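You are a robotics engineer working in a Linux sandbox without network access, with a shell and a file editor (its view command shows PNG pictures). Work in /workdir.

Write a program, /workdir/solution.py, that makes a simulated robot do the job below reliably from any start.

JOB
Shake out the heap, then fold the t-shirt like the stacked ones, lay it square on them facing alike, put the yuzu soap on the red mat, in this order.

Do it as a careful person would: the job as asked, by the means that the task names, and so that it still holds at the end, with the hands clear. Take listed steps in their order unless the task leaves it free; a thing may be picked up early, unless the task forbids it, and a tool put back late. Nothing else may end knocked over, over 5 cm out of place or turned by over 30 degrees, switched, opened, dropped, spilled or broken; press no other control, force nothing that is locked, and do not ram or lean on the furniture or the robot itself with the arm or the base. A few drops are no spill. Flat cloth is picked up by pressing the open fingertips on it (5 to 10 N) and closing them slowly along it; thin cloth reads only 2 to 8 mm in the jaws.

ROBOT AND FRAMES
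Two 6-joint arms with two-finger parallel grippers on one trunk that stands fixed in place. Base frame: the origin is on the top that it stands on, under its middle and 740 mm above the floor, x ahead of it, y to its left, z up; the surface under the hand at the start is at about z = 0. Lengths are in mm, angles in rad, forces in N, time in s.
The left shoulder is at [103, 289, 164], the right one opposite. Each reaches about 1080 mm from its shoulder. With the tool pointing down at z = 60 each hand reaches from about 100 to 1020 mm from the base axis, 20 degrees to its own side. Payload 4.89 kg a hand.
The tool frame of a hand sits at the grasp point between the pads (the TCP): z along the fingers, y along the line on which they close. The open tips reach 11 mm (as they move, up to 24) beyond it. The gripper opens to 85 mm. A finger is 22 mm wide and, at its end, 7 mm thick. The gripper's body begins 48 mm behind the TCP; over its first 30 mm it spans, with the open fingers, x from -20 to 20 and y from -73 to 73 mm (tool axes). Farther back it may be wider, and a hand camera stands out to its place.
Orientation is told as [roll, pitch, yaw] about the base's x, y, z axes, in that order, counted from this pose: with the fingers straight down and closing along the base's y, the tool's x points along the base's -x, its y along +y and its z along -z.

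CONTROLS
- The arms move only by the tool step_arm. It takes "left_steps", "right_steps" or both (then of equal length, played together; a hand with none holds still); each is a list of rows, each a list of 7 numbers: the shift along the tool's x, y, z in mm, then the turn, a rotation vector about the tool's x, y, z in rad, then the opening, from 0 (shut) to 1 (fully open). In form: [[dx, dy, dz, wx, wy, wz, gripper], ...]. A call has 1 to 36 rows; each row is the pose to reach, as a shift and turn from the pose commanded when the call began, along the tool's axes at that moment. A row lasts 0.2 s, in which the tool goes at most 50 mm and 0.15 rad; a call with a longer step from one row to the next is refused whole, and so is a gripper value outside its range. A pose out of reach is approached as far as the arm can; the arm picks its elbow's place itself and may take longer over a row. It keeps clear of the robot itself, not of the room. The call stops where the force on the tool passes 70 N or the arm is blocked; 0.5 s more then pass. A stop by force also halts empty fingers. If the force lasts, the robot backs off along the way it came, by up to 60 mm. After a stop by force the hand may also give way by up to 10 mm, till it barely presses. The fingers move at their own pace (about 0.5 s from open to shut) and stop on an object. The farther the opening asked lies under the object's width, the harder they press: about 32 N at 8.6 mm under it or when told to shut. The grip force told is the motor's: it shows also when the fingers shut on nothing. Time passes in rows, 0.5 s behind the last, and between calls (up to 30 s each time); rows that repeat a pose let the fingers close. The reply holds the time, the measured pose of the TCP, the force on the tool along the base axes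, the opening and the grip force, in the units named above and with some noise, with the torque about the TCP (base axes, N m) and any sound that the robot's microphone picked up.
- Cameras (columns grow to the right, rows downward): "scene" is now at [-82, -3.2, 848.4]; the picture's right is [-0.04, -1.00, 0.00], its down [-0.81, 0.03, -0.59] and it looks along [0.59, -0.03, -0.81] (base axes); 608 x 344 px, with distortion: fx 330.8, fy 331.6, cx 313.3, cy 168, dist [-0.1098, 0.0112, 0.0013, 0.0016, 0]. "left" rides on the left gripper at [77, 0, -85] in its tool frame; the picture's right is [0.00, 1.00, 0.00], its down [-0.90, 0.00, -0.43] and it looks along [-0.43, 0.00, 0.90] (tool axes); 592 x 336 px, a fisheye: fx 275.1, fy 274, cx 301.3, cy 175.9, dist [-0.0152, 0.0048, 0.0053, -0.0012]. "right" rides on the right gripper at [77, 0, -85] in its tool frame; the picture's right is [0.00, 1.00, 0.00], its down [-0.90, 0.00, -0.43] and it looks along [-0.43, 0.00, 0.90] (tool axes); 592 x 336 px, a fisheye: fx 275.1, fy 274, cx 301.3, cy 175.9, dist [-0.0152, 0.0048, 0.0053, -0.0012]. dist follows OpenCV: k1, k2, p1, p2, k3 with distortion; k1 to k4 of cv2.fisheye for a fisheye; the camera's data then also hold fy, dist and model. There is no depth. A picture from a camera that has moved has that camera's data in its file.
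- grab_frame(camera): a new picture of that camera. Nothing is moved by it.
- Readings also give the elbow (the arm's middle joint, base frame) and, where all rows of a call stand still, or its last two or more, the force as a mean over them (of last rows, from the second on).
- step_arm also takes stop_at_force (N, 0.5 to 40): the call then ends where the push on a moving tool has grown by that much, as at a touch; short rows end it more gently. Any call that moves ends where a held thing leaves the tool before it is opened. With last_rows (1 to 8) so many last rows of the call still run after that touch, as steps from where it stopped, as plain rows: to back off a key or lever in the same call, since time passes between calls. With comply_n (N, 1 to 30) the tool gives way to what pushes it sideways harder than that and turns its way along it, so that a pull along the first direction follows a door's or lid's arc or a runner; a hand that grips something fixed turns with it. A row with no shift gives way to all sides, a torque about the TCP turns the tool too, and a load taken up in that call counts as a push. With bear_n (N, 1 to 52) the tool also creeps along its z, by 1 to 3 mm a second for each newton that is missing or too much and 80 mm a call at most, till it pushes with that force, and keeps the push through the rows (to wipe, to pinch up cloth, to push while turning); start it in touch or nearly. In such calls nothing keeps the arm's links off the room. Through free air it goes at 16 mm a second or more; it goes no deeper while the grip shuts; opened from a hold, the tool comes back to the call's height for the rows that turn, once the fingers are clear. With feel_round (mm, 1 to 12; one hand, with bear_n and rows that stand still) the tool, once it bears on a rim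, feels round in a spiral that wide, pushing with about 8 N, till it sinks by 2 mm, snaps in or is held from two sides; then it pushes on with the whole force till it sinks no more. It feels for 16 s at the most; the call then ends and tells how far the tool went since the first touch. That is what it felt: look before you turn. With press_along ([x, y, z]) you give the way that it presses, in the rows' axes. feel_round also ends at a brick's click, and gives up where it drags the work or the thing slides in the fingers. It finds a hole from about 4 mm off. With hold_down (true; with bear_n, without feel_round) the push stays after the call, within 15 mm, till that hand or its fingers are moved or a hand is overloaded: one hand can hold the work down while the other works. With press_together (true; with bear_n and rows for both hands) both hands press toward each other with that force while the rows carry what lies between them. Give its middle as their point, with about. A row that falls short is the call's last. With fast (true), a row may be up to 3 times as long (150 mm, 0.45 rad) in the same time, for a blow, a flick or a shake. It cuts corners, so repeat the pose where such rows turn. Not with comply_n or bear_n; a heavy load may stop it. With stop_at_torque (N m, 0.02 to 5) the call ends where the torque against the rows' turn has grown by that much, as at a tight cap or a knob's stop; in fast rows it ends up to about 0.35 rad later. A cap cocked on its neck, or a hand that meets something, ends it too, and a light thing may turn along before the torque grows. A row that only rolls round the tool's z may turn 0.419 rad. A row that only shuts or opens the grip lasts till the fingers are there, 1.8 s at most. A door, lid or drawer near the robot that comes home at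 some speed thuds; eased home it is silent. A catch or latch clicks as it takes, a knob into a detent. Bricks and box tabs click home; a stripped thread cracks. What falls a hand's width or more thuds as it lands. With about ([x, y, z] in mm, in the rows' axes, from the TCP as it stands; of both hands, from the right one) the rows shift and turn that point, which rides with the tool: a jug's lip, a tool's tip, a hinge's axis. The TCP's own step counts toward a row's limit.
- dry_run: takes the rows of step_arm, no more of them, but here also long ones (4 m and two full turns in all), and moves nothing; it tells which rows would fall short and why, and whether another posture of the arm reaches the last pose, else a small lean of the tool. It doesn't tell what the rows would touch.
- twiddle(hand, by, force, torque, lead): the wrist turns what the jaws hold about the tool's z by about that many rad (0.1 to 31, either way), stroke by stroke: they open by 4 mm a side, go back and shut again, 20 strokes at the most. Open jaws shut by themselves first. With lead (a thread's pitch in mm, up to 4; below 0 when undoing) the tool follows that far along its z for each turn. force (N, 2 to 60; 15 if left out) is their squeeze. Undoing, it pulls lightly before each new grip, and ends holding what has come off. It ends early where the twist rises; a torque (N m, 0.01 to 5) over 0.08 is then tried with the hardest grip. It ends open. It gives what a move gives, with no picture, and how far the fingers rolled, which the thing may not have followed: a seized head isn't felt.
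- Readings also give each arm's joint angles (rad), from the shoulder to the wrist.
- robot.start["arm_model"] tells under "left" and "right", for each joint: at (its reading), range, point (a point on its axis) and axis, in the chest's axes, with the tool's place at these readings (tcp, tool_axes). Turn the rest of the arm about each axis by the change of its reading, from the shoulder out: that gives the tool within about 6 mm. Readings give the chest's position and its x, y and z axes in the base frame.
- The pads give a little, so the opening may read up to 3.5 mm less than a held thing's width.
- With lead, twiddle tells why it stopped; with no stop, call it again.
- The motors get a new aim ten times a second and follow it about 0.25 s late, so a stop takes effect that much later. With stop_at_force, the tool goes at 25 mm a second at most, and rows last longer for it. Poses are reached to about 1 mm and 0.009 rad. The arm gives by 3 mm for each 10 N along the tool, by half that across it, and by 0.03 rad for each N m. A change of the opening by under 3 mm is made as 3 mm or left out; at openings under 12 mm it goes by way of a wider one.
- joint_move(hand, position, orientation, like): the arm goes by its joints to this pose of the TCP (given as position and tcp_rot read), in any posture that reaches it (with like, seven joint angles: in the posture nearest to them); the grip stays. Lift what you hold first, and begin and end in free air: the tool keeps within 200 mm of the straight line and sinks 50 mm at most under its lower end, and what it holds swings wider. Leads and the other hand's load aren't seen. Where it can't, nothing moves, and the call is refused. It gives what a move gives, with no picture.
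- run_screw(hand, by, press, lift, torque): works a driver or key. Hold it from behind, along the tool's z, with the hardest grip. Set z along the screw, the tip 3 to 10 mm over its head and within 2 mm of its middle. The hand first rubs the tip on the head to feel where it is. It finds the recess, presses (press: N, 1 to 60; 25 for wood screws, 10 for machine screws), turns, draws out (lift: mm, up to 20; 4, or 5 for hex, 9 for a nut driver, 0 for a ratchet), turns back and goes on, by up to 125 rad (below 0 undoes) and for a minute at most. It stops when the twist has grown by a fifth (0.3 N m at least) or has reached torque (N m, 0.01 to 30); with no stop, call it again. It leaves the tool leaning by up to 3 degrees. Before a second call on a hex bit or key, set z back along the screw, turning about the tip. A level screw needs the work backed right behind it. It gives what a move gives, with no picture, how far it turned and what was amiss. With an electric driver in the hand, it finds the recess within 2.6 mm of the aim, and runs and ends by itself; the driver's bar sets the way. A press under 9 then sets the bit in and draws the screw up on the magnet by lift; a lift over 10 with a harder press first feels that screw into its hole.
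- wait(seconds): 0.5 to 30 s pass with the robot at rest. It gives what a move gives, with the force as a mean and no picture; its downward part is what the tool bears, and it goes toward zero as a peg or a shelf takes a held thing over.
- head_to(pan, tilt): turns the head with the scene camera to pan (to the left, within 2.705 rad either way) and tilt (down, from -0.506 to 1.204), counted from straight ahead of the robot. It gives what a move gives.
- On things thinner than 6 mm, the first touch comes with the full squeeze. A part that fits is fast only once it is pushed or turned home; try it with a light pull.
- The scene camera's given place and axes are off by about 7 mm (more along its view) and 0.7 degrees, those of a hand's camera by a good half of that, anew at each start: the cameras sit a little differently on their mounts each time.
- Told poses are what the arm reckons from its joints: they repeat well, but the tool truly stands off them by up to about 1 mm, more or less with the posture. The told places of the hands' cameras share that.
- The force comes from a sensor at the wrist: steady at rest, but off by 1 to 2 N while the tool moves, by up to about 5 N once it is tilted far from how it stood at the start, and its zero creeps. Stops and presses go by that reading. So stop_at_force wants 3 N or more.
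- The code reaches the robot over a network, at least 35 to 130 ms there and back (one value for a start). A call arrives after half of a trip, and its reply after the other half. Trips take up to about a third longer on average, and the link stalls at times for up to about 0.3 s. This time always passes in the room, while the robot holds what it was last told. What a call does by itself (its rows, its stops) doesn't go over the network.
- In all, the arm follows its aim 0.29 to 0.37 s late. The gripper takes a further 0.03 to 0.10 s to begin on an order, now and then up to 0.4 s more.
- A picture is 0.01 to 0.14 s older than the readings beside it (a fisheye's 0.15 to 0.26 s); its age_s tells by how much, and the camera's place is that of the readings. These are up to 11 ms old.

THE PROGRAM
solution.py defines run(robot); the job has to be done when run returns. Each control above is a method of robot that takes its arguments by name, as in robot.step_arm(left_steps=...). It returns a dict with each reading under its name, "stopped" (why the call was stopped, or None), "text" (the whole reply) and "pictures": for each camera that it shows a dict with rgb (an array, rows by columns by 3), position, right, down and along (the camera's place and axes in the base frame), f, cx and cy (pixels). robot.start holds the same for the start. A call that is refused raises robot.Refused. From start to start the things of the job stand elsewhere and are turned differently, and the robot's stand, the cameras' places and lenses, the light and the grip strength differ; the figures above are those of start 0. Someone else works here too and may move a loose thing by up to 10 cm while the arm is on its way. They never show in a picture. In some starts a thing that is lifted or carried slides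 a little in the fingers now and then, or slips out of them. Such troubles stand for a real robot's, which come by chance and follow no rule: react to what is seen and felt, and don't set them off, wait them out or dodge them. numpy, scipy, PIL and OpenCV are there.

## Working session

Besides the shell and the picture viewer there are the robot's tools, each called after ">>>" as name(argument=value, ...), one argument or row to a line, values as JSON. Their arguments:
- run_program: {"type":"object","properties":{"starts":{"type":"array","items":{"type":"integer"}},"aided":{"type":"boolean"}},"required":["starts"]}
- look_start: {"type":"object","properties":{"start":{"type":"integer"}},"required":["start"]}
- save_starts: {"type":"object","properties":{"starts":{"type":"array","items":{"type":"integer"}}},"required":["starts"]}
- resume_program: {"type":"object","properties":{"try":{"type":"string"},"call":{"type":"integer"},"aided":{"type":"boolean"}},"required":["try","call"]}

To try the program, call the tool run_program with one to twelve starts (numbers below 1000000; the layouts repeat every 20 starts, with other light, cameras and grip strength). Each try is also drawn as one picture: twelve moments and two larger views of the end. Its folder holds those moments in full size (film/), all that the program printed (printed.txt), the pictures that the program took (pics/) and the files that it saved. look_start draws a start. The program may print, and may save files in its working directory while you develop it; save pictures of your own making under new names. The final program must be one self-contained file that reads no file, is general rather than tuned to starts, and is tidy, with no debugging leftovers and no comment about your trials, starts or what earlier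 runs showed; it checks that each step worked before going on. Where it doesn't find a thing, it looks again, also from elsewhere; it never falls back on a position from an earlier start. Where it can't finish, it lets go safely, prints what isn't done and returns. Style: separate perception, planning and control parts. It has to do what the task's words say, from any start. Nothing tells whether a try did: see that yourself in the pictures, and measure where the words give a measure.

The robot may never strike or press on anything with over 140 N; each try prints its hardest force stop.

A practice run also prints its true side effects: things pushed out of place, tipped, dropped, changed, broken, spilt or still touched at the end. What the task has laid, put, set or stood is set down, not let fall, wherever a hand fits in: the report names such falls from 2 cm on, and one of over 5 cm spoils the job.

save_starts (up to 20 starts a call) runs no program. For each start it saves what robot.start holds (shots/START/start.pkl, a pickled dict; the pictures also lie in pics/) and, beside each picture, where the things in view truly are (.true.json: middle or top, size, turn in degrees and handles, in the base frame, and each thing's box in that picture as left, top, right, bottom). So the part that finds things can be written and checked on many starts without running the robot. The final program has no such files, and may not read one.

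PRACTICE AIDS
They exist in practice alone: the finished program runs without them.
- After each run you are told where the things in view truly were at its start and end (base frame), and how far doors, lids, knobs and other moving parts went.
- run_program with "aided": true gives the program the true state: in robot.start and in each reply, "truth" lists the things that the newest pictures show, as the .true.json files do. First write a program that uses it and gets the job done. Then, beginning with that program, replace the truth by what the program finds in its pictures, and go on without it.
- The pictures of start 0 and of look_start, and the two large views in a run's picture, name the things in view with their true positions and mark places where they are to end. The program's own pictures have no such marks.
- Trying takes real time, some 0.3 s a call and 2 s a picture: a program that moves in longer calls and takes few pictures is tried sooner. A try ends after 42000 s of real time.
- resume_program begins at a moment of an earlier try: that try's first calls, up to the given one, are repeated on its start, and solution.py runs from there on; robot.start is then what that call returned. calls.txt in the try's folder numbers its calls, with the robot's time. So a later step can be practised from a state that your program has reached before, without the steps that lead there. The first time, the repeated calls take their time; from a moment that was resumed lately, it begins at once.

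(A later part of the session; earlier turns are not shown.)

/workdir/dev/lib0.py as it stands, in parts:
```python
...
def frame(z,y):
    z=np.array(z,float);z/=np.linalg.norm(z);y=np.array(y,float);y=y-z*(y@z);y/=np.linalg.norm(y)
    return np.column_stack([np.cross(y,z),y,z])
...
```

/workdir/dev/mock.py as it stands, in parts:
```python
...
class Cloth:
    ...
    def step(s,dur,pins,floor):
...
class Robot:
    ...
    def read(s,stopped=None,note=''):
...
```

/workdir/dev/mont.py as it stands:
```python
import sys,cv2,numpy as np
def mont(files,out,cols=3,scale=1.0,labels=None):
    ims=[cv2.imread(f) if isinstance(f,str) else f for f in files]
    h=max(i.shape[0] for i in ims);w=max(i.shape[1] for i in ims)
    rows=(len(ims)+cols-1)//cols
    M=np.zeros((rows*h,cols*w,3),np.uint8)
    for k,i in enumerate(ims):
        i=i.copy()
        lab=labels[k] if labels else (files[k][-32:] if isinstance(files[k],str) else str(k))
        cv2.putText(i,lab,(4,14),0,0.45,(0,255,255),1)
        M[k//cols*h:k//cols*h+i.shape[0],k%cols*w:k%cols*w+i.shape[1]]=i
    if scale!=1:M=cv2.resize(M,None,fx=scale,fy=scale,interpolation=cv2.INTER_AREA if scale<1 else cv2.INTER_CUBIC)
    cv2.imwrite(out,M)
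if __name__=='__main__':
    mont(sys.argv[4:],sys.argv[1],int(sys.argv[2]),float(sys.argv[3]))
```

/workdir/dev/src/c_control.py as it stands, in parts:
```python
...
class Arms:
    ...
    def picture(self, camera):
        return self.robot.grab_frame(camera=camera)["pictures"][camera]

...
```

View /workdir/dev/a.png

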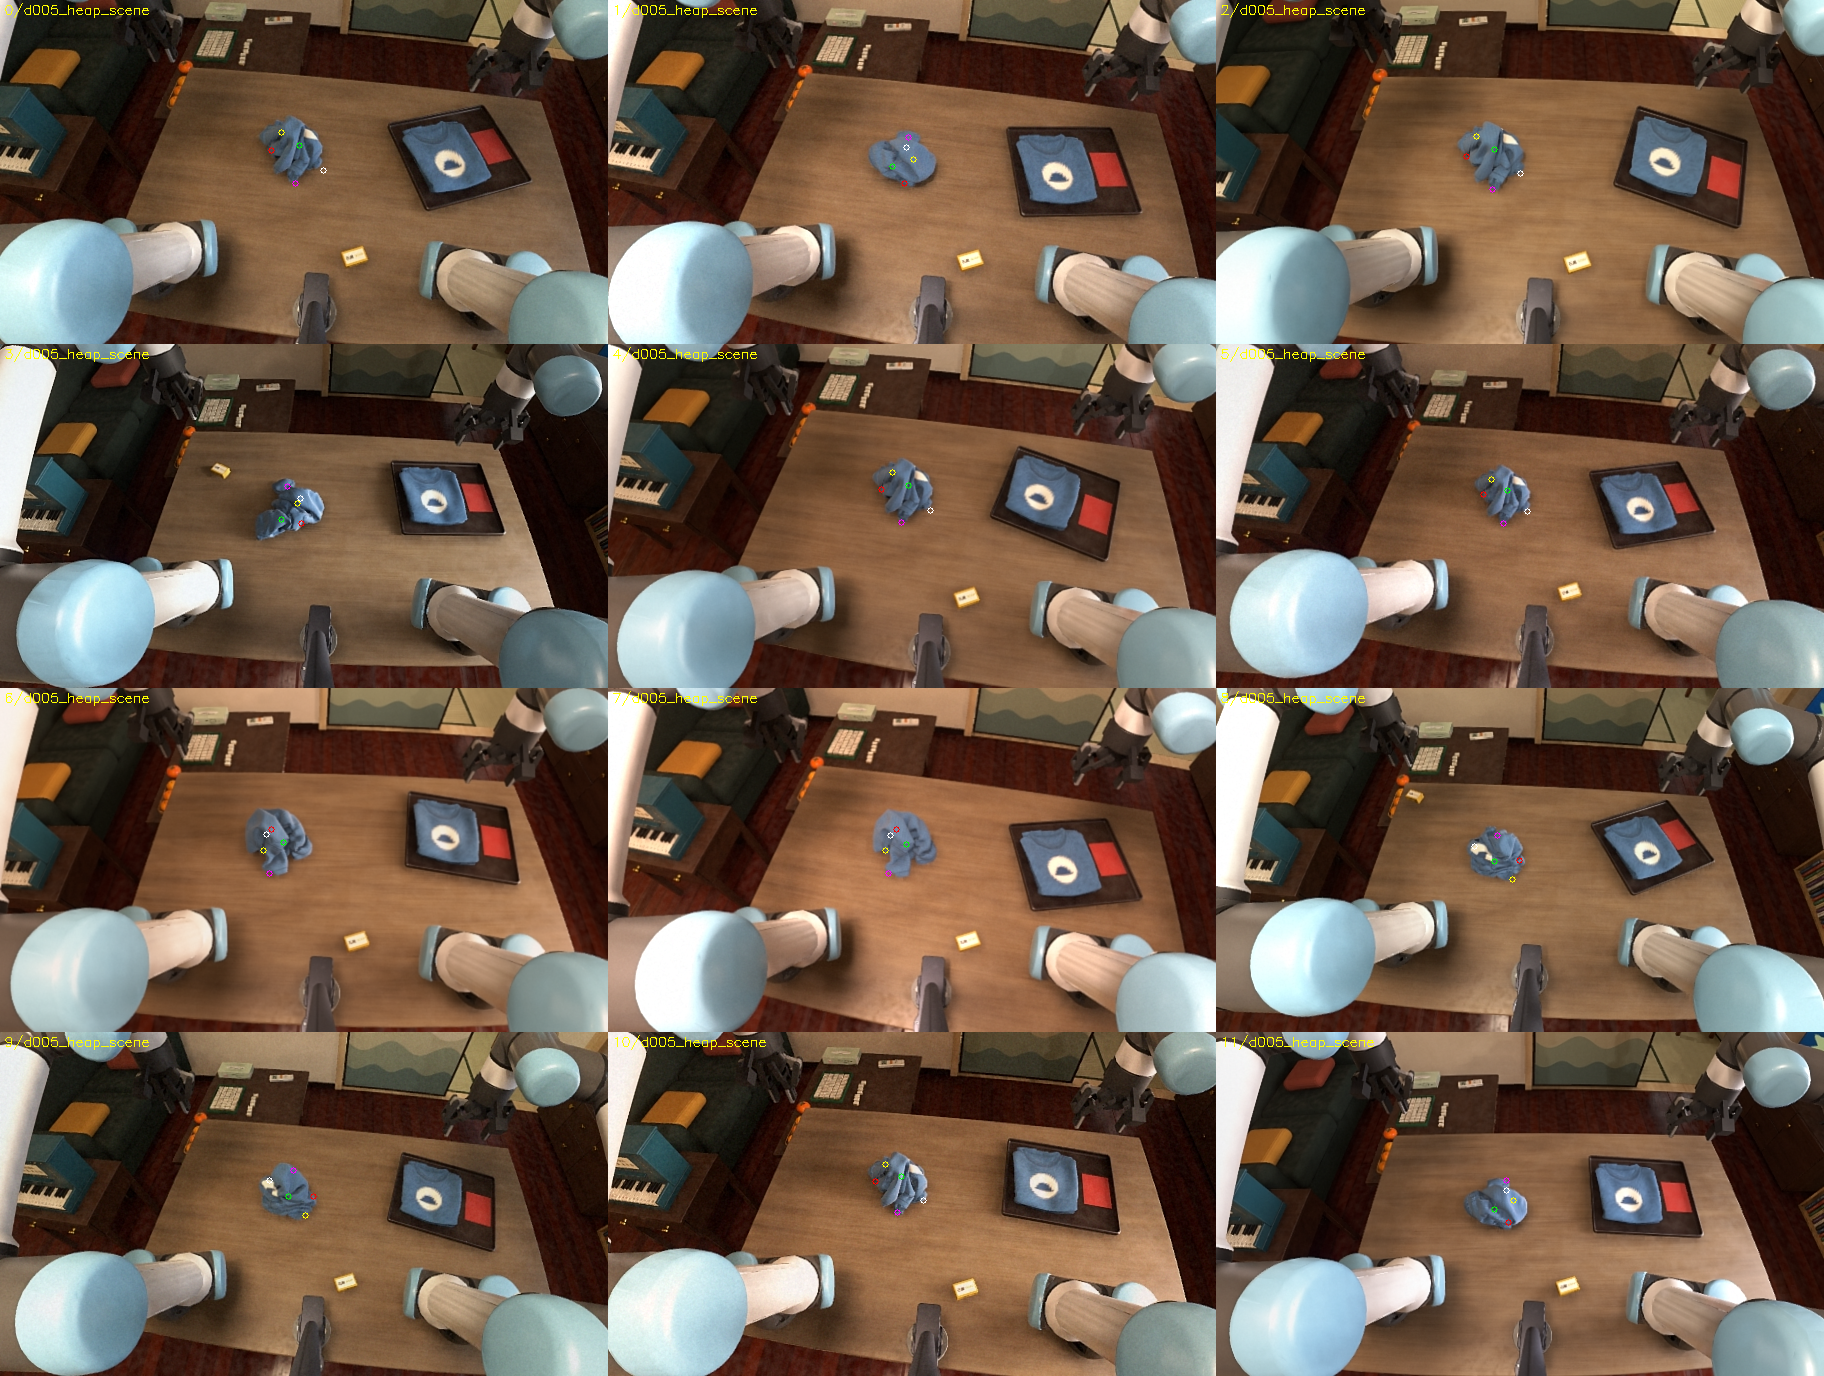

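```bash
cd /workdir/dev; rm src/*.py
cat > src/a_base.py <<'EOF'
"""Shakes out a heaped t-shirt, folds it like the stacked ones, lays it on them and puts the soap on the mat.

The parts are geometry, perception (pictures to measures), planning (measures to hand paths),
control (hand paths to robot calls) and the job, which strings them together and checks each step.
Lengths are in mm, angles in rad, and places in the base frame.
"""
from collections import namedtuple

import cv2
import numpy as np
from scipy import ndimage
from scipy.spatial.transform import Rotation

LEFT, RIGHT = HANDS = ("left", "right")
OTHER = {LEFT: RIGHT, RIGHT: LEFT}
SIDE = {LEFT: 1.0, RIGHT: -1.0}


class Failed(Exception):
    """A step did not work; the message says what was seen or felt."""


# ---------------------------------------------------------------- geometry

def vec(*values):
    return np.array(values, float)


def norm(v):
    return np.linalg.norm(v, axis=-1)


def unit(v):
    return np.asarray(v, float) / max(norm(v), 1e-9)


def heading(angle):
    return vec(np.cos(angle), np.sin(angle))


def angle_of(v):
    return float(np.arctan2(v[1], v[0]))


def left_of(v):
    return vec(-v[1], v[0])


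def wrap(angle, period=2 * np.pi):
    return (angle + period / 2) % period - period / 2


def at(xy, z):
    return vec(xy[0], xy[1], z)


AHEAD, LEFTWARD = vec(1, 0), vec(0, 1)


class Box(namedtuple("Box", "centre axis length width")):
    """A rectangle on the table; its length runs along the unit vector axis."""

    @classmethod
    def around(cls, points):
        """The smallest rectangle around the points, with the longer side as its length."""
        a, b, c, _ = cv2.boxPoints(cv2.minAreaRect(points.astype(np.float32))).astype(float)
        short, long = sorted((b - a, c - b), key=norm)
        return cls((a + c) / 2, unit(long), norm(long), norm(short))

    def point(self, along=0.0, across=0.0):
        return self.centre + along * self.axis + across * left_of(self.axis)

    def local(self, points):
        """Points as (along, across) from the centre."""
        return (points - self.centre) @ np.stack([self.axis, left_of(self.axis)], -1)

    def corners(self, margin=0.0):
        return np.array([self.point(i * (self.length / 2 + margin), j * (self.width / 2 + margin))
                         for i, j in ((1, 1), (-1, 1), (-1, -1), (1, -1))])


class Grid:
    """Square cells on the table; the array axes are the base's x and y."""

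    def __init__(self, low, high, cell):
        self.low, self.cell = np.asarray(low, float), cell
        axes = [np.arange(a, b, cell) for a, b in zip(self.low, high)]
        self.points = np.stack(np.meshgrid(*axes, indexing="ij"), -1)
        self.shape = self.points.shape[:2]

    def lifted(self, z):
        return np.dstack([self.points, np.full(self.shape, float(z))])

    def sample(self, image, points):
        index = (np.asarray(points, float) - self.low) / self.cell
        values = ndimage.map_coordinates(image.astype(np.float32), index.reshape(-1, 2).T, order=1, mode="nearest")
        return values.reshape(index.shape[:-1])

    def fill(self, polygon):
        mask = np.zeros(self.shape, np.uint8)
        index = (np.asarray(polygon) - self.low)[:, ::-1] / self.cell
        cv2.fillPoly(mask, [np.round(index * 8).astype(np.int32)], 1, shift=3)
        return mask > 0

    def hull(self, mask):
        return self.fill(cv2.convexHull(self.points[mask].astype(np.float32))[:, 0])

    def outline(self, mask):
        """The outer edge of a region, as points in their order."""
        found, _ = cv2.findContours(mask.astype(np.uint8), cv2.RETR_EXTERNAL, cv2.CHAIN_APPROX_NONE)
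        return max(found, key=len)[:, 0, ::-1] * self.cell + self.low

    def area(self, mask):
        return float(mask.sum()) * self.cell ** 2

    def regions(self, mask, least):
        """The connected parts of a mask that cover at least so many square mm, largest first."""
        labels, count = ndimage.label(mask)
        areas = np.bincount(labels.ravel(), minlength=count + 1)[1:] * self.cell ** 2
        return [labels == i + 1 for i in np.argsort(-areas) if areas[i] >= least]


def project(picture, points):
    """Pixels at which base-frame points show in a picture; far outside it where they can't."""
    offset = np.asarray(points, float) - picture["position"]
    x, y, z = (offset @ np.asarray(picture[axis]) for axis in ("right", "down", "along"))
    k = picture["dist"]
    if picture["model"] == "fisheye":
        radius = np.hypot(x, y) + 1e-9
        slant = np.arctan2(radius, z)
        scale = slant * np.polyval([k[3], k[2], k[1], k[0], 1.0], slant ** 2) / radius
        u, v, inside = x * scale, y * scale, slant < 1.0
    else:
        x, y = x / np.maximum(z, 1e-3), y / np.maximum(z, 1e-3)
        r2 = x * x + y * y
        scale = np.polyval([k[4], k[1], k[0], 1.0], r2)
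        u = x * scale + 2 * k[2] * x * y + k[3] * (r2 + 2 * x * x)
        v = y * scale + 2 * k[3] * x * y + k[2] * (r2 + 2 * y * y)
        inside = r2 < 2.6
    pixels = np.stack([picture["cx"] + picture["f"] * u, picture["cy"] + picture["fy"] * v], -1)
    return np.where(inside[..., None], pixels, -1000.0)


EOF
cat > src/b_see.py <<'EOF'
# -------------------------------------------------------------- perception

TABLE = Grid((-20, -800), (880, 700), 2.5)
SOAP_HEIGHT, MAT_TOP, STACK_TOP = 24.0, 6.0, 44.0
FINGERS_SHOW_FROM = 0.08    # in a hand's picture, this many rad below the middle
LINK_RADIUS = 68.0


def hidden_by(arms, eye, points):
    """Which of the points the arms, given as chains of thick links, hide from the eye."""
    rays = points[::2, ::2] - eye
    rays /= norm(rays)[..., None]
    hidden = np.zeros(rays.shape[:2], bool)
    for chain in arms:
        for start, end in zip(chain, chain[1:]):
            for centre in np.linspace(start, end, 2 + int(norm(end - start) / 50)) - eye:
                hidden |= rays @ centre > np.sqrt(max(centre @ centre - LINK_RADIUS ** 2, 0))
    return np.kron(hidden, np.ones((2, 2), bool))[:points.shape[0], :points.shape[1]]


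def colour_maps(rgb):
    """Blueness, greenness and lightness as logarithms, counted from the wood in the same picture."""
    red, green, blue = np.moveaxis(cv2.GaussianBlur(rgb.astype(np.float32), (0, 0), 0.6) + 6.0, -1, 0)
    maps = np.log(np.dstack([blue / red, green / red, red + green + blue]))
    wood = (maps[..., 0] < -0.25) & (maps[..., 1] > -0.55) & (maps[..., 2] > np.percentile(maps[..., 2], 90) - 0.9)
    return maps - (np.median(maps[wood], 0) if wood.mean() > 0.02 else np.float32([-0.65, -0.31, 5.85]))


class View:
    """A picture resampled over a grid, with the things that its colours tell apart."""

    def __init__(self, picture, grid, points, arms=()):
        self.grid = grid
        pixels = project(picture, points).astype(np.float32)
        rows, columns = picture["rgb"].shape[:2]
        if picture["model"] == "fisheye":
            rows = picture["cy"] + FINGERS_SHOW_FROM * picture["fy"]
        self.seen = ((pixels > 1) & (pixels < (columns - 2, rows - 2))).all(-1)
        self.seen &= ~hidden_by(arms, np.asarray(picture["position"]), points)
        maps = cv2.remap(colour_maps(picture["rgb"]), pixels[..., 0], pixels[..., 1], cv2.INTER_LINEAR)
        self.blue, self.green, self.light = np.moveaxis(maps, -1, 0)

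    def parts(self, mask, least):
        """The regions of a mask without specks and holes, largest first."""
        clean = ndimage.binary_opening(mask & self.seen, iterations=2)
        return [ndimage.binary_fill_holes(region) for region in self.grid.regions(clean, least)]

    def cloths(self, where=True):
        glare = (self.light > 0.4) & (self.blue < 0.85)
        dark = (self.light < -0.6) & (self.blue < 0.75)
        return self.parts((self.blue > 0.55) & ~glare & ~dark & where, 2500)

    def prints(self, cloth):
        """The light patches on a cloth."""
        inside = ndimage.binary_erosion(self.grid.hull(cloth), iterations=2)
        lighter = self.light > np.median(self.light[cloth]) + 0.35
        return self.parts(inside & lighter & (self.blue > 0.15) & (self.blue < 0.75), 600)


def find_table(view):
    """The cells of the table's top."""
    wood = (abs(view.blue) < 0.35) & (abs(view.green) < 0.2) & (view.light > -0.55)
    parts = view.parts(ndimage.binary_opening(wood, iterations=4), 200000)
    return view.grid.hull(parts[0]) if parts else None


def find_mat(view, where=True):
    red = (view.green < -0.5) & (view.light > -0.55)
    boxes = [Box.around(view.grid.points[part]) for part in view.parts(red & where, 4000)]
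    return next((box for box in boxes if box.length < 170 and box.width > 60), None)


def find_soap(view, where):
    """The soap is a small box with yellow sides and a white label."""
    yellow = view.seen & where & (view.blue < -0.3) & (view.green > -0.13) & (view.light > -0.5)
    label = view.seen & where & (view.blue < 0.7) & (view.green > 0.05) & (view.light > 0.35)
    best, most = None, 80.0
    rim = ndimage.binary_closing(np.pad(yellow, 20), iterations=int(8 / view.grid.cell))[20:-20, 20:-20]
    for part in view.grid.regions(rim, 80):
        box = Box.around(view.grid.points[part])
        if 40 < box.length < 95 and 18 < box.width < 70:
            area = view.grid.area(view.grid.hull(part) & (yellow | label))
            if area > most:
                best, most = box, area
    return best


def find_stack(view, near):
    """The folded shirt nearest to a place, with its axis toward the collar, and the middle of its print."""
    for cloth in sorted(view.cloths(), key=lambda part: norm(view.grid.points[part].mean(0) - near)):
        box, prints = Box.around(view.grid.points[cloth]), view.prints(cloth)
        if prints and view.grid.area(cloth) > 0.8 * box.length * box.width > 25000:
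            emblem = view.grid.points[view.grid.hull(prints[0])].mean(0)
            along, across = box.local(emblem)
            if abs(across) > abs(along):
                box = Box(box.centre, left_of(box.axis), box.width, box.length)
            return box._replace(axis=-np.sign(box.local(emblem)[0]) * box.axis), emblem
    return None


def find_tray(view, stack, table):
    """The dark tray around the stack, squared to it."""
    dark = view.seen & table & (view.light < -0.55) & (view.green > -0.3)
    under = view.grid.fill(stack.corners(8))
    part = next(part for part in view.parts(dark | under, 1) if (part & under).any())
    local = stack.local(view.grid.points[part])
    low, high = np.percentile(local, (0.2, 99.8), axis=0)
    return Box(stack.point(*(low + high) / 2), stack.axis, *(high - low))


EOF
cat > t1.py <<'EOF'
import glob,pickle,json,sys
exec(open('src/a_base.py').read()+open('src/b_see.py').read())
from mont import mont
np.set_printoptions(precision=2,suppress=True,linewidth=200)
load=lambda f:pickle.load(open(f,'rb'))
ims=[]
for i in range(12):
    d=load(glob.glob(f'/workdir/runs/005_start{i}/d005*')[0]);T=d['truth']
    v=View(d['pic'],TABLE,TABLE.lifted(0),d['links']);tb=find_table(v);mat=find_mat(v,tb)
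    vs=View(d['pic'],TABLE,TABLE.lifted(12),d['links']);soap=find_soap(vs,tb)
    v2=View(d['pic'],TABLE,TABLE.lifted(STACK_TOP),d['links']);st,em=find_stack(v2,mat.centre)
    tr=find_tray(View(d['pic'],TABLE,TABLE.lifted(15),d['links']),st,tb)
    P=TABLE.points[tb];far=[P[abs(P[:,1]-y)<3,0].max() for y in(-100,300)]
    print(i,'far',far,'left',P[abs(P[:,0]-450)<3,1].max(),'mat',mat.centre-T['red mat']['top'][:2],'soap',None if soap is None else (soap.centre-T['yuzu soap']['centre'][:2],round(soap.length),round(soap.width)),'stack',st.centre.round(),np.degrees(angle_of(st.axis)).round(),round(st.length),round(st.width),st.local(em),'tray',round(tr.length),round(tr.width),tr.corners()[:2].round().tolist())
    h=load(glob.glob(f'/workdir/runs/005_start{i}/d002*')[0]);g=Grid(st.centre-300,st.centre+300,1.5)
    r=find_stack(View(h['pic'],g,g.lifted(STACK_TOP)),st.centre);m=find_mat(View(h['pic'],g,g.lifted(6)))
    print('    hand',r[0].centre.round(),np.degrees(angle_of(r[0].axis)).round(1),round(r[0].length),round(r[0].width),r[0].local(r[1]),'mat',m.centre-T['red mat']['top'][:2],round(m.length),round(m.width),T['red mat']['yaw']+90,T.get('folded blue t-shirt'))
    for k in('d001','d003'):
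        h=load(glob.glob(f'/workdir/runs/005_start{i}/{k}*')[0]);c=np.array(h['reading']['left_position'][:2]);g=Grid(c-150,c+150,1.);s=find_soap(View(h['pic'],g,g.lifted(12)),True);t=h['truth']['yuzu soap']
        print('    soap',None if s is None else (s.centre-t['centre'][:2],round(np.degrees(wrap(angle_of(s.axis)-np.radians(t['yaw']),np.pi))),round(s.length),round(s.width)),end='')
    print()
    im=np.dstack([v.blue*100+128,v.green*150+128,v.light*80+128]).clip(0,255).astype(np.uint8);im[~v.seen]=0;im[tb^ndimage.binary_erosion(tb)]=255
    for b in(tr,st,mat,soap):
        if b is not None:m=TABLE.fill(b.corners());im[m^ndimage.binary_erosion(m)]=(0,0,255)
    ims.append(im[::-1,::-1].copy())
mont(ims,'a.png',3,1.0,[str(i) for i in range(12)])
EOF
python3 t1.py
```

```text
0 far [np.float64(797.5), np.float64(815.0)] left 557.5 mat [14.88 11.37] soap (array([15.91, 13.65]), 67, 48) stack [ 469. -343.] 20.0 239 213 [-29.18   3.74] tray 306 362 [[587.0, -169.0], [299.0, -272.0]]
    hand [ 463. -359.] 21.0 231 208 [-32.24   7.23] mat [-0.18 -1.31] 122 92 19.0 {'name': 'folded blue t-shirt', 'centre': [478.0, -357.0, 15.0], 'size': [215.0, 244.0, 21.0], 'yaw': -72.0, 'tilt': 0, 'foot_top_z': [3.0, 27.0]}
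    soap (array([-0.76, -1.45]), 0, 68, 42)    soap (array([20.41, 42.3 ]), 0, 57, 45)
1 far [np.float64(762.5), np.float64(790.0)] left 542.5 mat [  1.54 -18.23] soap (array([-10.46,  -8.93]), 70, 34) stack [ 425. -349.] 5.0 238 215 [-28.95   3.16] tray 342 467 [[611.0, -209.0], [270.0, -241.0]]
    hand [ 431. -338.] 7.3 234 212 [-32.69   6.78] mat [0.45 0.27] 123 92 5.0 {'name': 'folded blue t-shirt', 'centre': [448.0, -338.0, 15.0], 'size': [215.0, 244.0, 21.0], 'yaw': -86.0, 'tilt': 0, 'foot_top_z': [3.0, 27.0]}
    soap (array([ 1.88, -3.25]), 1, 69, 43)    soap None
2 far [np.float64(787.5), np.float64(772.5)] left 597.5 mat [ 17.75 -10.5 ] soap (array([-5.84, -3.58]), 69, 31) stack [ 467. -350.] -16.0 245 213 [-26.51   5.67] tray 397 387 [[742.0, -302.0], [361.0, -191.0]]
    hand [ 462. -345.] -16.3 230 210 [-31.97   7.94] mat [1.07 4.96] 120 91 -18.0 {'name': 'folded blue t-shirt', 'centre': [472.0, -358.0, 15.0], 'size': [215.0, 244.0, 21.0], 'yaw': -109.0, 'tilt': 0, 'foot_top_z': [3.0, 27.0]}
    soap (array([10.17,  1.39]), 29, 75, 36)    soap (array([25.02, 63.4 ]), -3, 77, 62)
3 far [np.float64(812.5), np.float64(802.5)] left 597.5 mat [ 15.55 -17.9 ] soap None stack [ 500. -371.] 5.0 250 221 [-28.27   5.66] tray 317 402 [[661.0, -197.0], [345.0, -225.0]]
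    hand [ 494. -362.] 5.7 231 209 [-32.37   7.51] mat [0.88 4.77] 122 86 4.0 {'name': 'folded blue t-shirt', 'centre': [508.0, -366.0, 15.0], 'size': [215.0, 244.0, 21.0], 'yaw': -87.0, 'tilt': 0, 'foot_top_z': [3.0, 27.0]}
    soap (array([-1.81, -1.47]), 0, 63, 43)    soap (array([7.32, 8.71]), 89, 47, 42)
4 far [np.float64(820.0), np.float64(837.5)] left 542.5 mat [29.15  1.97] soap (array([20.41, -0.11]), 68, 48) stack [ 496. -320.] -20.0 245 212 [-26.86   7.07] tray 319 358 [[702.0, -262.0], [401.0, -155.0]]
    hand [ 477. -329.] -19.2 233 212 [-32.47   9.98] mat [-4.65  0.56] 122 93 -22.0 {'name': 'folded blue t-shirt', 'centre': [492.0, -342.0, 15.0], 'size': [215.0, 244.0, 21.0], 'yaw': -113.0, 'tilt': 0, 'foot_top_z': [3.0, 27.0]}
    soap (array([-3.1, -3.2]), 0, 68, 42)    soap None
5 far [np.float64(800.0), np.float64(810.0)] left 585.0 mat [15.65 -9.59] soap (array([7.93, 2.67]), 66, 50) stack [ 462. -319.] 16.0 244 217 [-28.86   7.73] tray 314 367 [[593.0, -146.0], [290.0, -231.0]]
    hand [ 456. -318.] 15.2 230 208 [-31.71   7.71] mat [ 0.34 -1.75] 121 91 14.0 {'name': 'folded blue t-shirt', 'centre': [471.0, -311.0, 15.0], 'size': [215.0, 244.0, 21.0], 'yaw': -78.0, 'tilt': 0, 'foot_top_z': [3.0, 27.0]}
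    soap (array([-1.71, -2.82]), -2, 64, 42)    soap None
6 far [np.float64(792.5), np.float64(775.0)] left 585.0 mat [19.34  2.27] soap (array([-0.05,  8.02]), 71, 41) stack [ 521. -373.] -3.0 244 212 [-27.31   9.16] tray 324 357 [[703.0, -252.0], [379.0, -234.0]]
    hand [ 511. -378.] -4.2 229 207 [-32.06   8.6 ] mat [-2.89  3.95] 121 90 -6.0 {'name': 'folded blue t-shirt', 'centre': [526.0, -392.0, 15.0], 'size': [215.0, 244.0, 21.0], 'yaw': -98.0, 'tilt': 0, 'foot_top_z': [3.0, 27.0]}
    soap (array([-4.51, -0.46]), -1, 66, 43)    soap None
7 far [np.float64(750.0), np.float64(787.5)] left 525.0 mat [ 16.17 -12.03] soap (array([ -7.42, -12.08]), 61, 18) stack [ 409. -379.] 10.0 237 215 [-28.96   3.86] tray 324 512 [[565.0, -227.0], [246.0, -284.0]]
    hand [ 405. -371.] 10.6 229 208 [-32.23   5.75] mat [1.95 4.15] 121 90 9.0 {'name': 'folded blue t-shirt', 'centre': [420.0, -373.0, 15.0], 'size': [215.0, 244.0, 21.0], 'yaw': -82.0, 'tilt': 0, 'foot_top_z': [3.0, 27.0]}
    soap (array([16.63,  7.38]), 41, 58, 28)    soap None
8 far [np.float64(765.0), np.float64(757.5)] left 605.0 mat [19.14 15.71] soap None stack [ 468. -345.] 27.0 238 216 [-30.35   4.23] tray 303 361 [[560.0, -159.0], [288.0, -294.0]]
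    hand [ 459. -367.] 26.9 228 205 [-31.92   7.35] mat [-1.15  0.96] 121 90 25.0 {'name': 'folded blue t-shirt', 'centre': [473.0, -365.0, 15.0], 'size': [215.0, 244.0, 21.0], 'yaw': -66.0, 'tilt': 0, 'foot_top_z': [3.0, 27.0]}
    soap (array([15.68, 19.95]), 57, 50, 24)    soap (array([8.95, 8.75]), -88, 48, 45)
9 far [np.float64(765.0), np.float64(785.0)] left 570.0 mat [ 4.99 19.69] soap (array([ 2.04, 18.79]), 70, 50) stack [ 456. -352.] -12.0 240 210 [-26.36   6.56] tray 321 363 [[652.0, -267.0], [338.0, -200.0]]
    hand [ 463. -379.] -12.2 230 208 [-31.56   9.38] mat [1.28 1.59] 121 91 -15.0 {'name': 'folded blue t-shirt', 'centre': [473.0, -393.0, 15.0], 'size': [215.0, 244.0, 21.0], 'yaw': -106.0, 'tilt': 0, 'foot_top_z': [3.0, 27.0]}
    soap (array([ 7.1 , 11.29]), 33, 68, 33)    soap (array([ 78.51, 108.55]), 77, 48, 28)
10 far [np.float64(790.0), np.float64(802.5)] left 557.5 mat [ 11.67 -10.94] soap (array([-7.37,  5.89]), 70, 44) stack [ 503. -342.] -5.0 244 212 [-27.04   8.14] tray 320 376 [[690.0, -219.0], [371.0, -188.0]]
    hand [ 502. -337.] -5.0 228 207 [-31.67   8.1 ] mat [-0.74  3.55] 121 90 -7.0 {'name': 'folded blue t-shirt', 'centre': [516.0, -348.0, 15.0], 'size': [215.0, 244.0, 21.0], 'yaw': -98.0, 'tilt': 0, 'foot_top_z': [3.0, 27.0]}
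    soap (array([ 1.43, -5.43]), 0, 67, 43)    soap None
11 far [np.float64(740.0), np.float64(707.5)] left 600.0 mat [-4.5   9.25] soap (array([-7.29,  8.34]), 68, 48) stack [ 450. -280.] 2.0 237 212 [-28.42   5.07] tray 309 362 [[614.0, -148.0], [305.0, -158.0]]
    hand [ 462. -296.] 2.4 231 210 [-32.24   8.44] mat [-2.82 -0.12] 120 92 1.0 {'name': 'folded blue t-shirt', 'centre': [477.0, -303.0, 15.0], 'size': [215.0, 244.0, 21.0], 'yaw': -91.0, 'tilt': 0, 'foot_top_z': [3.0, 27.0]}
    soap (array([11.43,  3.25]), 32, 74, 35)    soap None
```

View /workdir/dev/a.png

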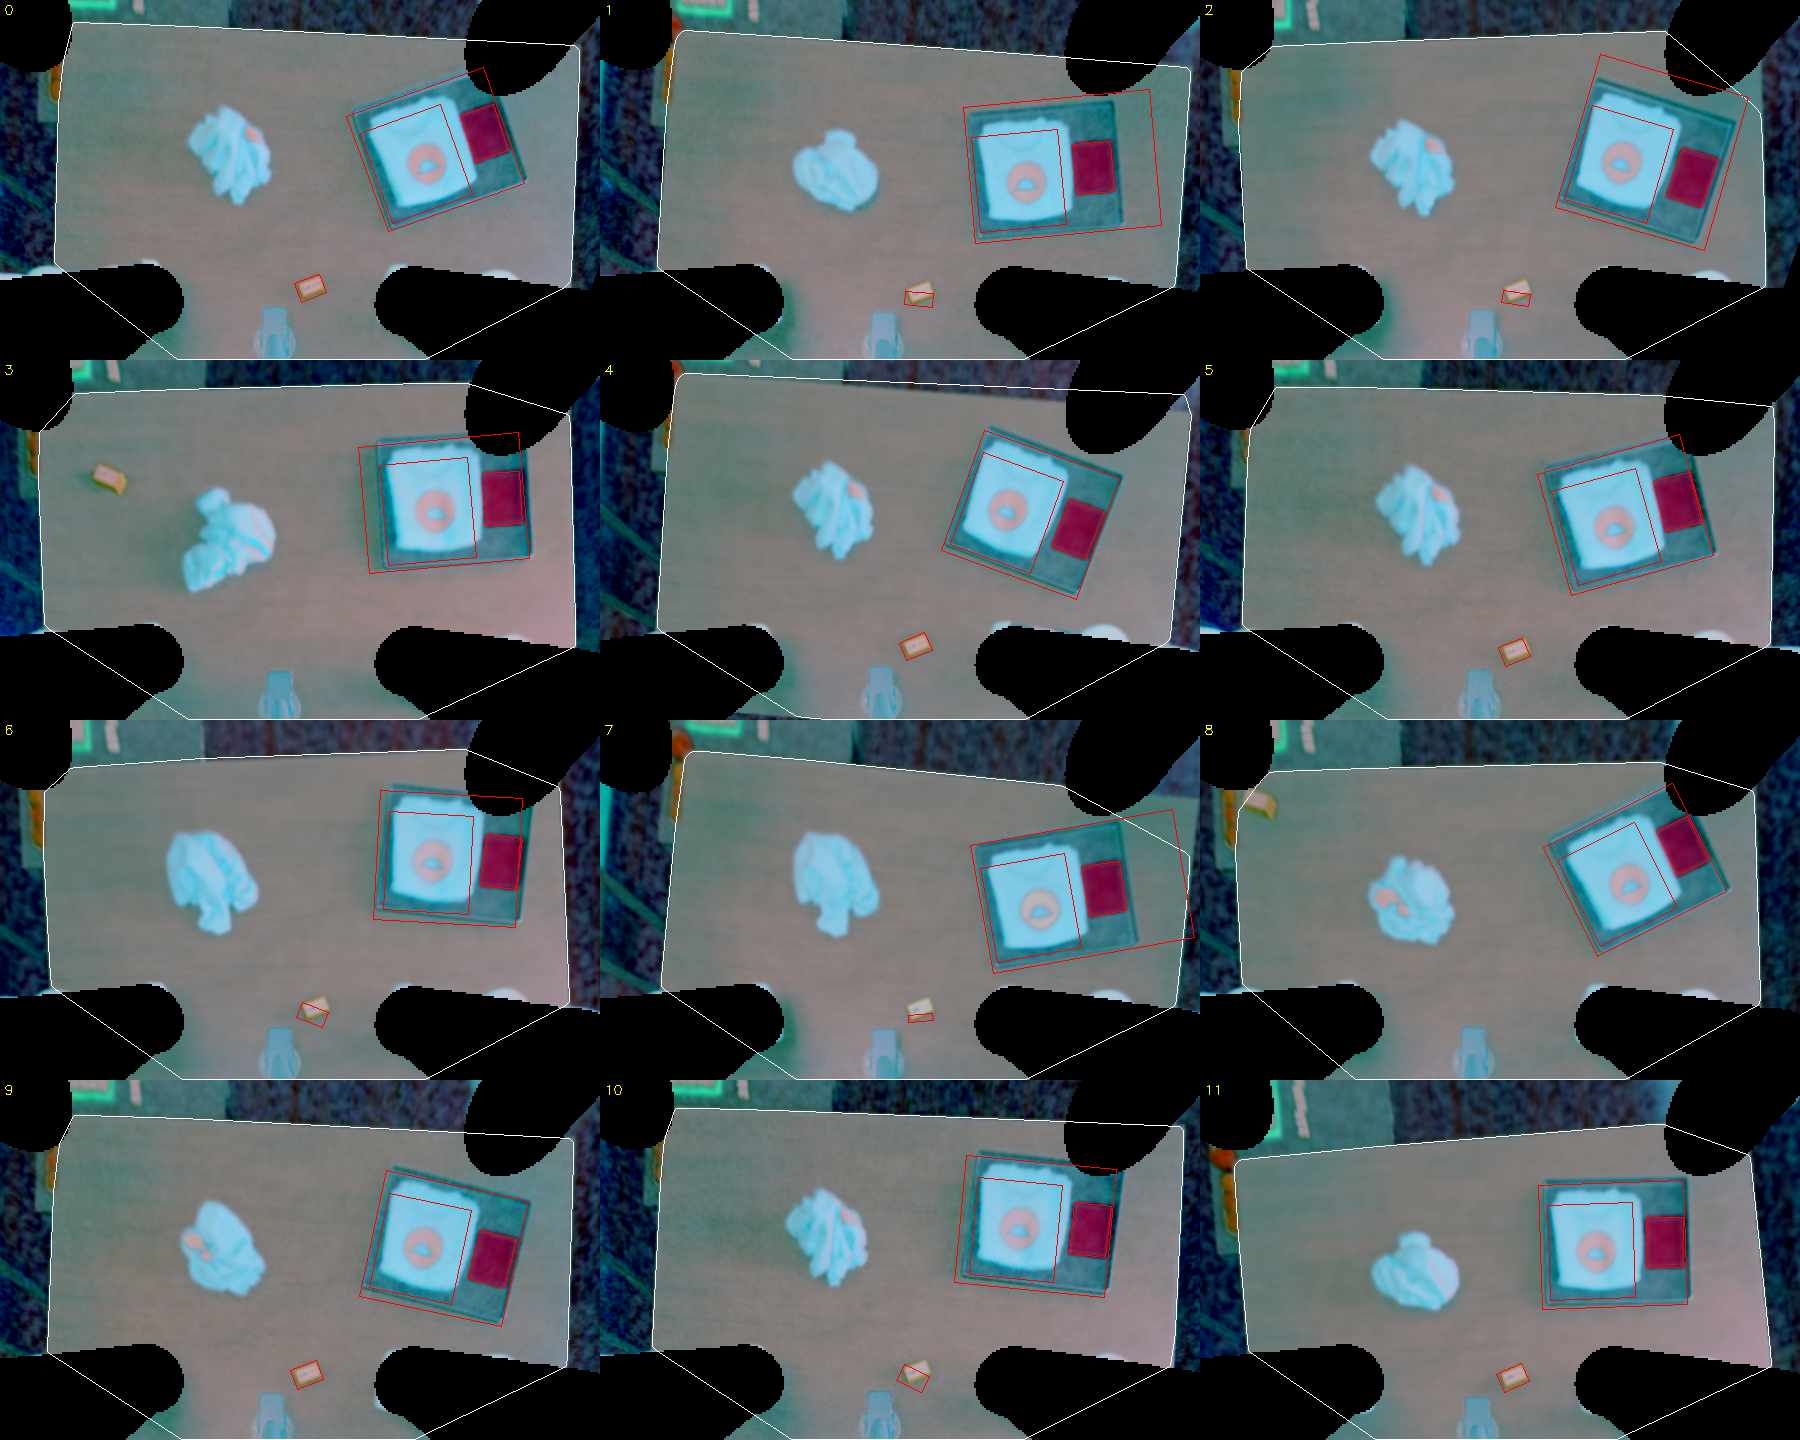

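```bash
cd /workdir/dev; python3 - <<'EOF'
import json,glob
for i in range(20):
    T=[]
    for f in glob.glob(f'/workdir/shots/{i}/pics/*.true.json'):
        for t in json.load(open(f))['things']:
            if ('folded' in t['name'] or 'tray' in t['name']):
                e=(t['name'][:8],t['centre'],t['size'],t['yaw'],t['foot_top_z'])
                if e not in T:T.append(e)
    print(i,T)
EOF
cat > t2.py <<'EOF'
import glob,pickle,json,sys
exec(open('src/a_base.py').read()+open('src/b_see.py').read())
from mont import mont
load=lambda f:pickle.load(open(f,'rb'))
ims=[]
for i in range(12):
    row=[]
    for k in('d005','d001'):
        d=load(glob.glob(f'/workdir/runs/005_start{i}/{k}*')[0]);c=np.array(d['truth']['yuzu soap']['centre'][:2]);g=Grid(c-70,c+70,1.)
        v=View(d['pic'],g,g.lifted(12))
        im=cv2.remap(d['pic']['rgb'],*np.moveaxis(project(d['pic'],g.lifted(12)).astype(np.float32),-1,0),cv2.INTER_LINEAR)[...,::-1]
        row+=[im]+[cv2.applyColorMap((m*s+128).clip(0,255).astype(np.uint8),cv2.COLORMAP_JET) for m,s in((v.blue,128),(v.green,256),(v.light,128))]
    ims.append(np.hstack(row))
cv2.imwrite('a.png',np.vstack(ims))
EOF
python3 t2.py
```

```text
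0 []
1 [('folded b', [434.0, -338.0, 36.0], [215.0, 244.0, 21.0], -83.0, [26.0, 46.0]), ('folded b', [448.0, -338.0, 15.0], [215.0, 244.0, 21.0], -86.0, [3.0, 27.0]), ('black gu', [446.0, -394.0, 10.0], [360.0, 310.0, 20.0], -85.0, [0.0, 20.0])]
2 [('folded b', [465.0, -348.0, 36.0], [215.0, 244.0, 21.0], -107.0, [26.0, 46.0]), ('folded b', [472.0, -358.0, 15.0], [215.0, 244.0, 21.0], -109.0, [3.0, 27.0])]
3 [('folded b', [496.0, -361.0, 36.0], [215.0, 244.0, 21.0], -85.0, [26.0, 46.0]), ('folded b', [508.0, -366.0, 15.0], [215.0, 244.0, 21.0], -87.0, [3.0, 27.0]), ('black gu', [507.0, -417.0, 10.0], [360.0, 310.0, 20.0], -86.0, [0.0, 20.0])]
4 [('folded b', [486.0, -328.0, 36.0], [215.0, 244.0, 21.0], -110.0, [26.0, 46.0]), ('folded b', [492.0, -342.0, 15.0], [215.0, 244.0, 21.0], -113.0, [3.0, 27.0])]
5 [('folded b', [457.0, -312.0, 36.0], [215.0, 244.0, 21.0], -75.0, [26.0, 46.0])]
6 [('folded b', [517.0, -377.0, 36.0], [215.0, 244.0, 21.0], -95.0, [26.0, 46.0]), ('folded b', [526.0, -392.0, 15.0], [215.0, 244.0, 21.0], -98.0, [3.0, 27.0])]
7 [('folded b', [406.0, -374.0, 36.0], [215.0, 244.0, 21.0], -80.0, [26.0, 46.0]), ('folded b', [420.0, -373.0, 15.0], [215.0, 244.0, 21.0], -82.0, [3.0, 27.0]), ('black gu', [422.0, -429.0, 10.0], [360.0, 310.0, 20.0], -81.0, [0.0, 20.0])]
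8 [('folded b', [460.0, -364.0, 36.0], [215.0, 244.0, 21.0], -63.0, [26.0, 46.0]), ('folded b', [473.0, -365.0, 15.0], [215.0, 244.0, 21.0], -66.0, [3.0, 27.0])]
9 []
10 [('folded b', [507.0, -336.0, 36.0], [215.0, 244.0, 21.0], -96.0, [26.0, 46.0]), ('folded b', [516.0, -348.0, 15.0], [215.0, 244.0, 21.0], -98.0, [3.0, 27.0]), ('black gu', [507.0, -394.0, 10.0], [360.0, 310.0, 20.0], -97.0, [0.0, 20.0])]
11 [('folded b', [467.0, -293.0, 36.0], [215.0, 244.0, 21.0], -88.0, [26.0, 46.0]), ('folded b', [477.0, -303.0, 15.0], [215.0, 244.0, 21.0], -91.0, [3.0, 27.0]), ('black gu', [475.0, -350.0, 10.0], [360.0, 310.0, 20.0], -89.0, [0.0, 20.0])]
12 [('folded b', [493.0, -296.0, 36.0], [215.0, 244.0, 21.0], -72.0, [26.0, 46.0]), ('folded b', [507.0, -294.0, 15.0], [215.0, 244.0, 21.0], -75.0, [3.0, 27.0]), ('black gu', [516.0, -349.0, 10.0], [360.0, 310.0, 20.0], -74.0, [0.0, 20.0])]
13 [('folded b', [459.0, -261.0, 36.0], [215.0, 244.0, 21.0], -92.0, [26.0, 46.0]), ('folded b', [469.0, -274.0, 15.0], [215.0, 244.0, 21.0], -95.0, [3.0, 27.0]), ('black gu', [463.0, -319.0, 10.0], [360.0, 310.0, 20.0], -93.0, [0.0, 20.0])]
14 []
15 [('folded b', [506.0, -323.0, 36.0], [215.0, 244.0, 21.0], -94.0, [26.0, 46.0]), ('folded b', [514.0, -334.0, 15.0], [215.0, 244.0, 21.0], -97.0, [3.0, 27.0]), ('black gu', [507.0, -381.0, 10.0], [360.0, 310.0, 20.0], -96.0, [0.0, 20.0])]
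16 [('folded b', [452.0, -355.0, 36.0], [215.0, 244.0, 21.0], -69.0, [26.0, 46.0])]
17 [('folded b', [461.0, -305.0, 36.0], [215.0, 244.0, 21.0], -70.0, [26.0, 46.0]), ('folded b', [474.0, -302.0, 15.0], [215.0, 244.0, 21.0], -73.0, [3.0, 27.0])]
18 [('folded b', [441.0, -324.0, 36.0], [215.0, 244.0, 21.0], -83.0, [26.0, 46.0]), ('folded b', [455.0, -325.0, 15.0], [215.0, 244.0, 21.0], -86.0, [3.0, 27.0]), ('black gu', [453.0, -381.0, 10.0], [360.0, 310.0, 20.0], -84.0, [0.0, 20.0])]
19 [('folded b', [458.0, -359.0, 36.0], [215.0, 244.0, 21.0], -66.0, [26.0, 46.0]), ('folded b', [471.0, -360.0, 15.0], [215.0, 244.0, 21.0], -68.0, [3.0, 27.0]), ('black gu', [487.0, -409.0, 10.0], [360.0, 310.0, 20.0], -67.0, [0.0, 20.0])]
```

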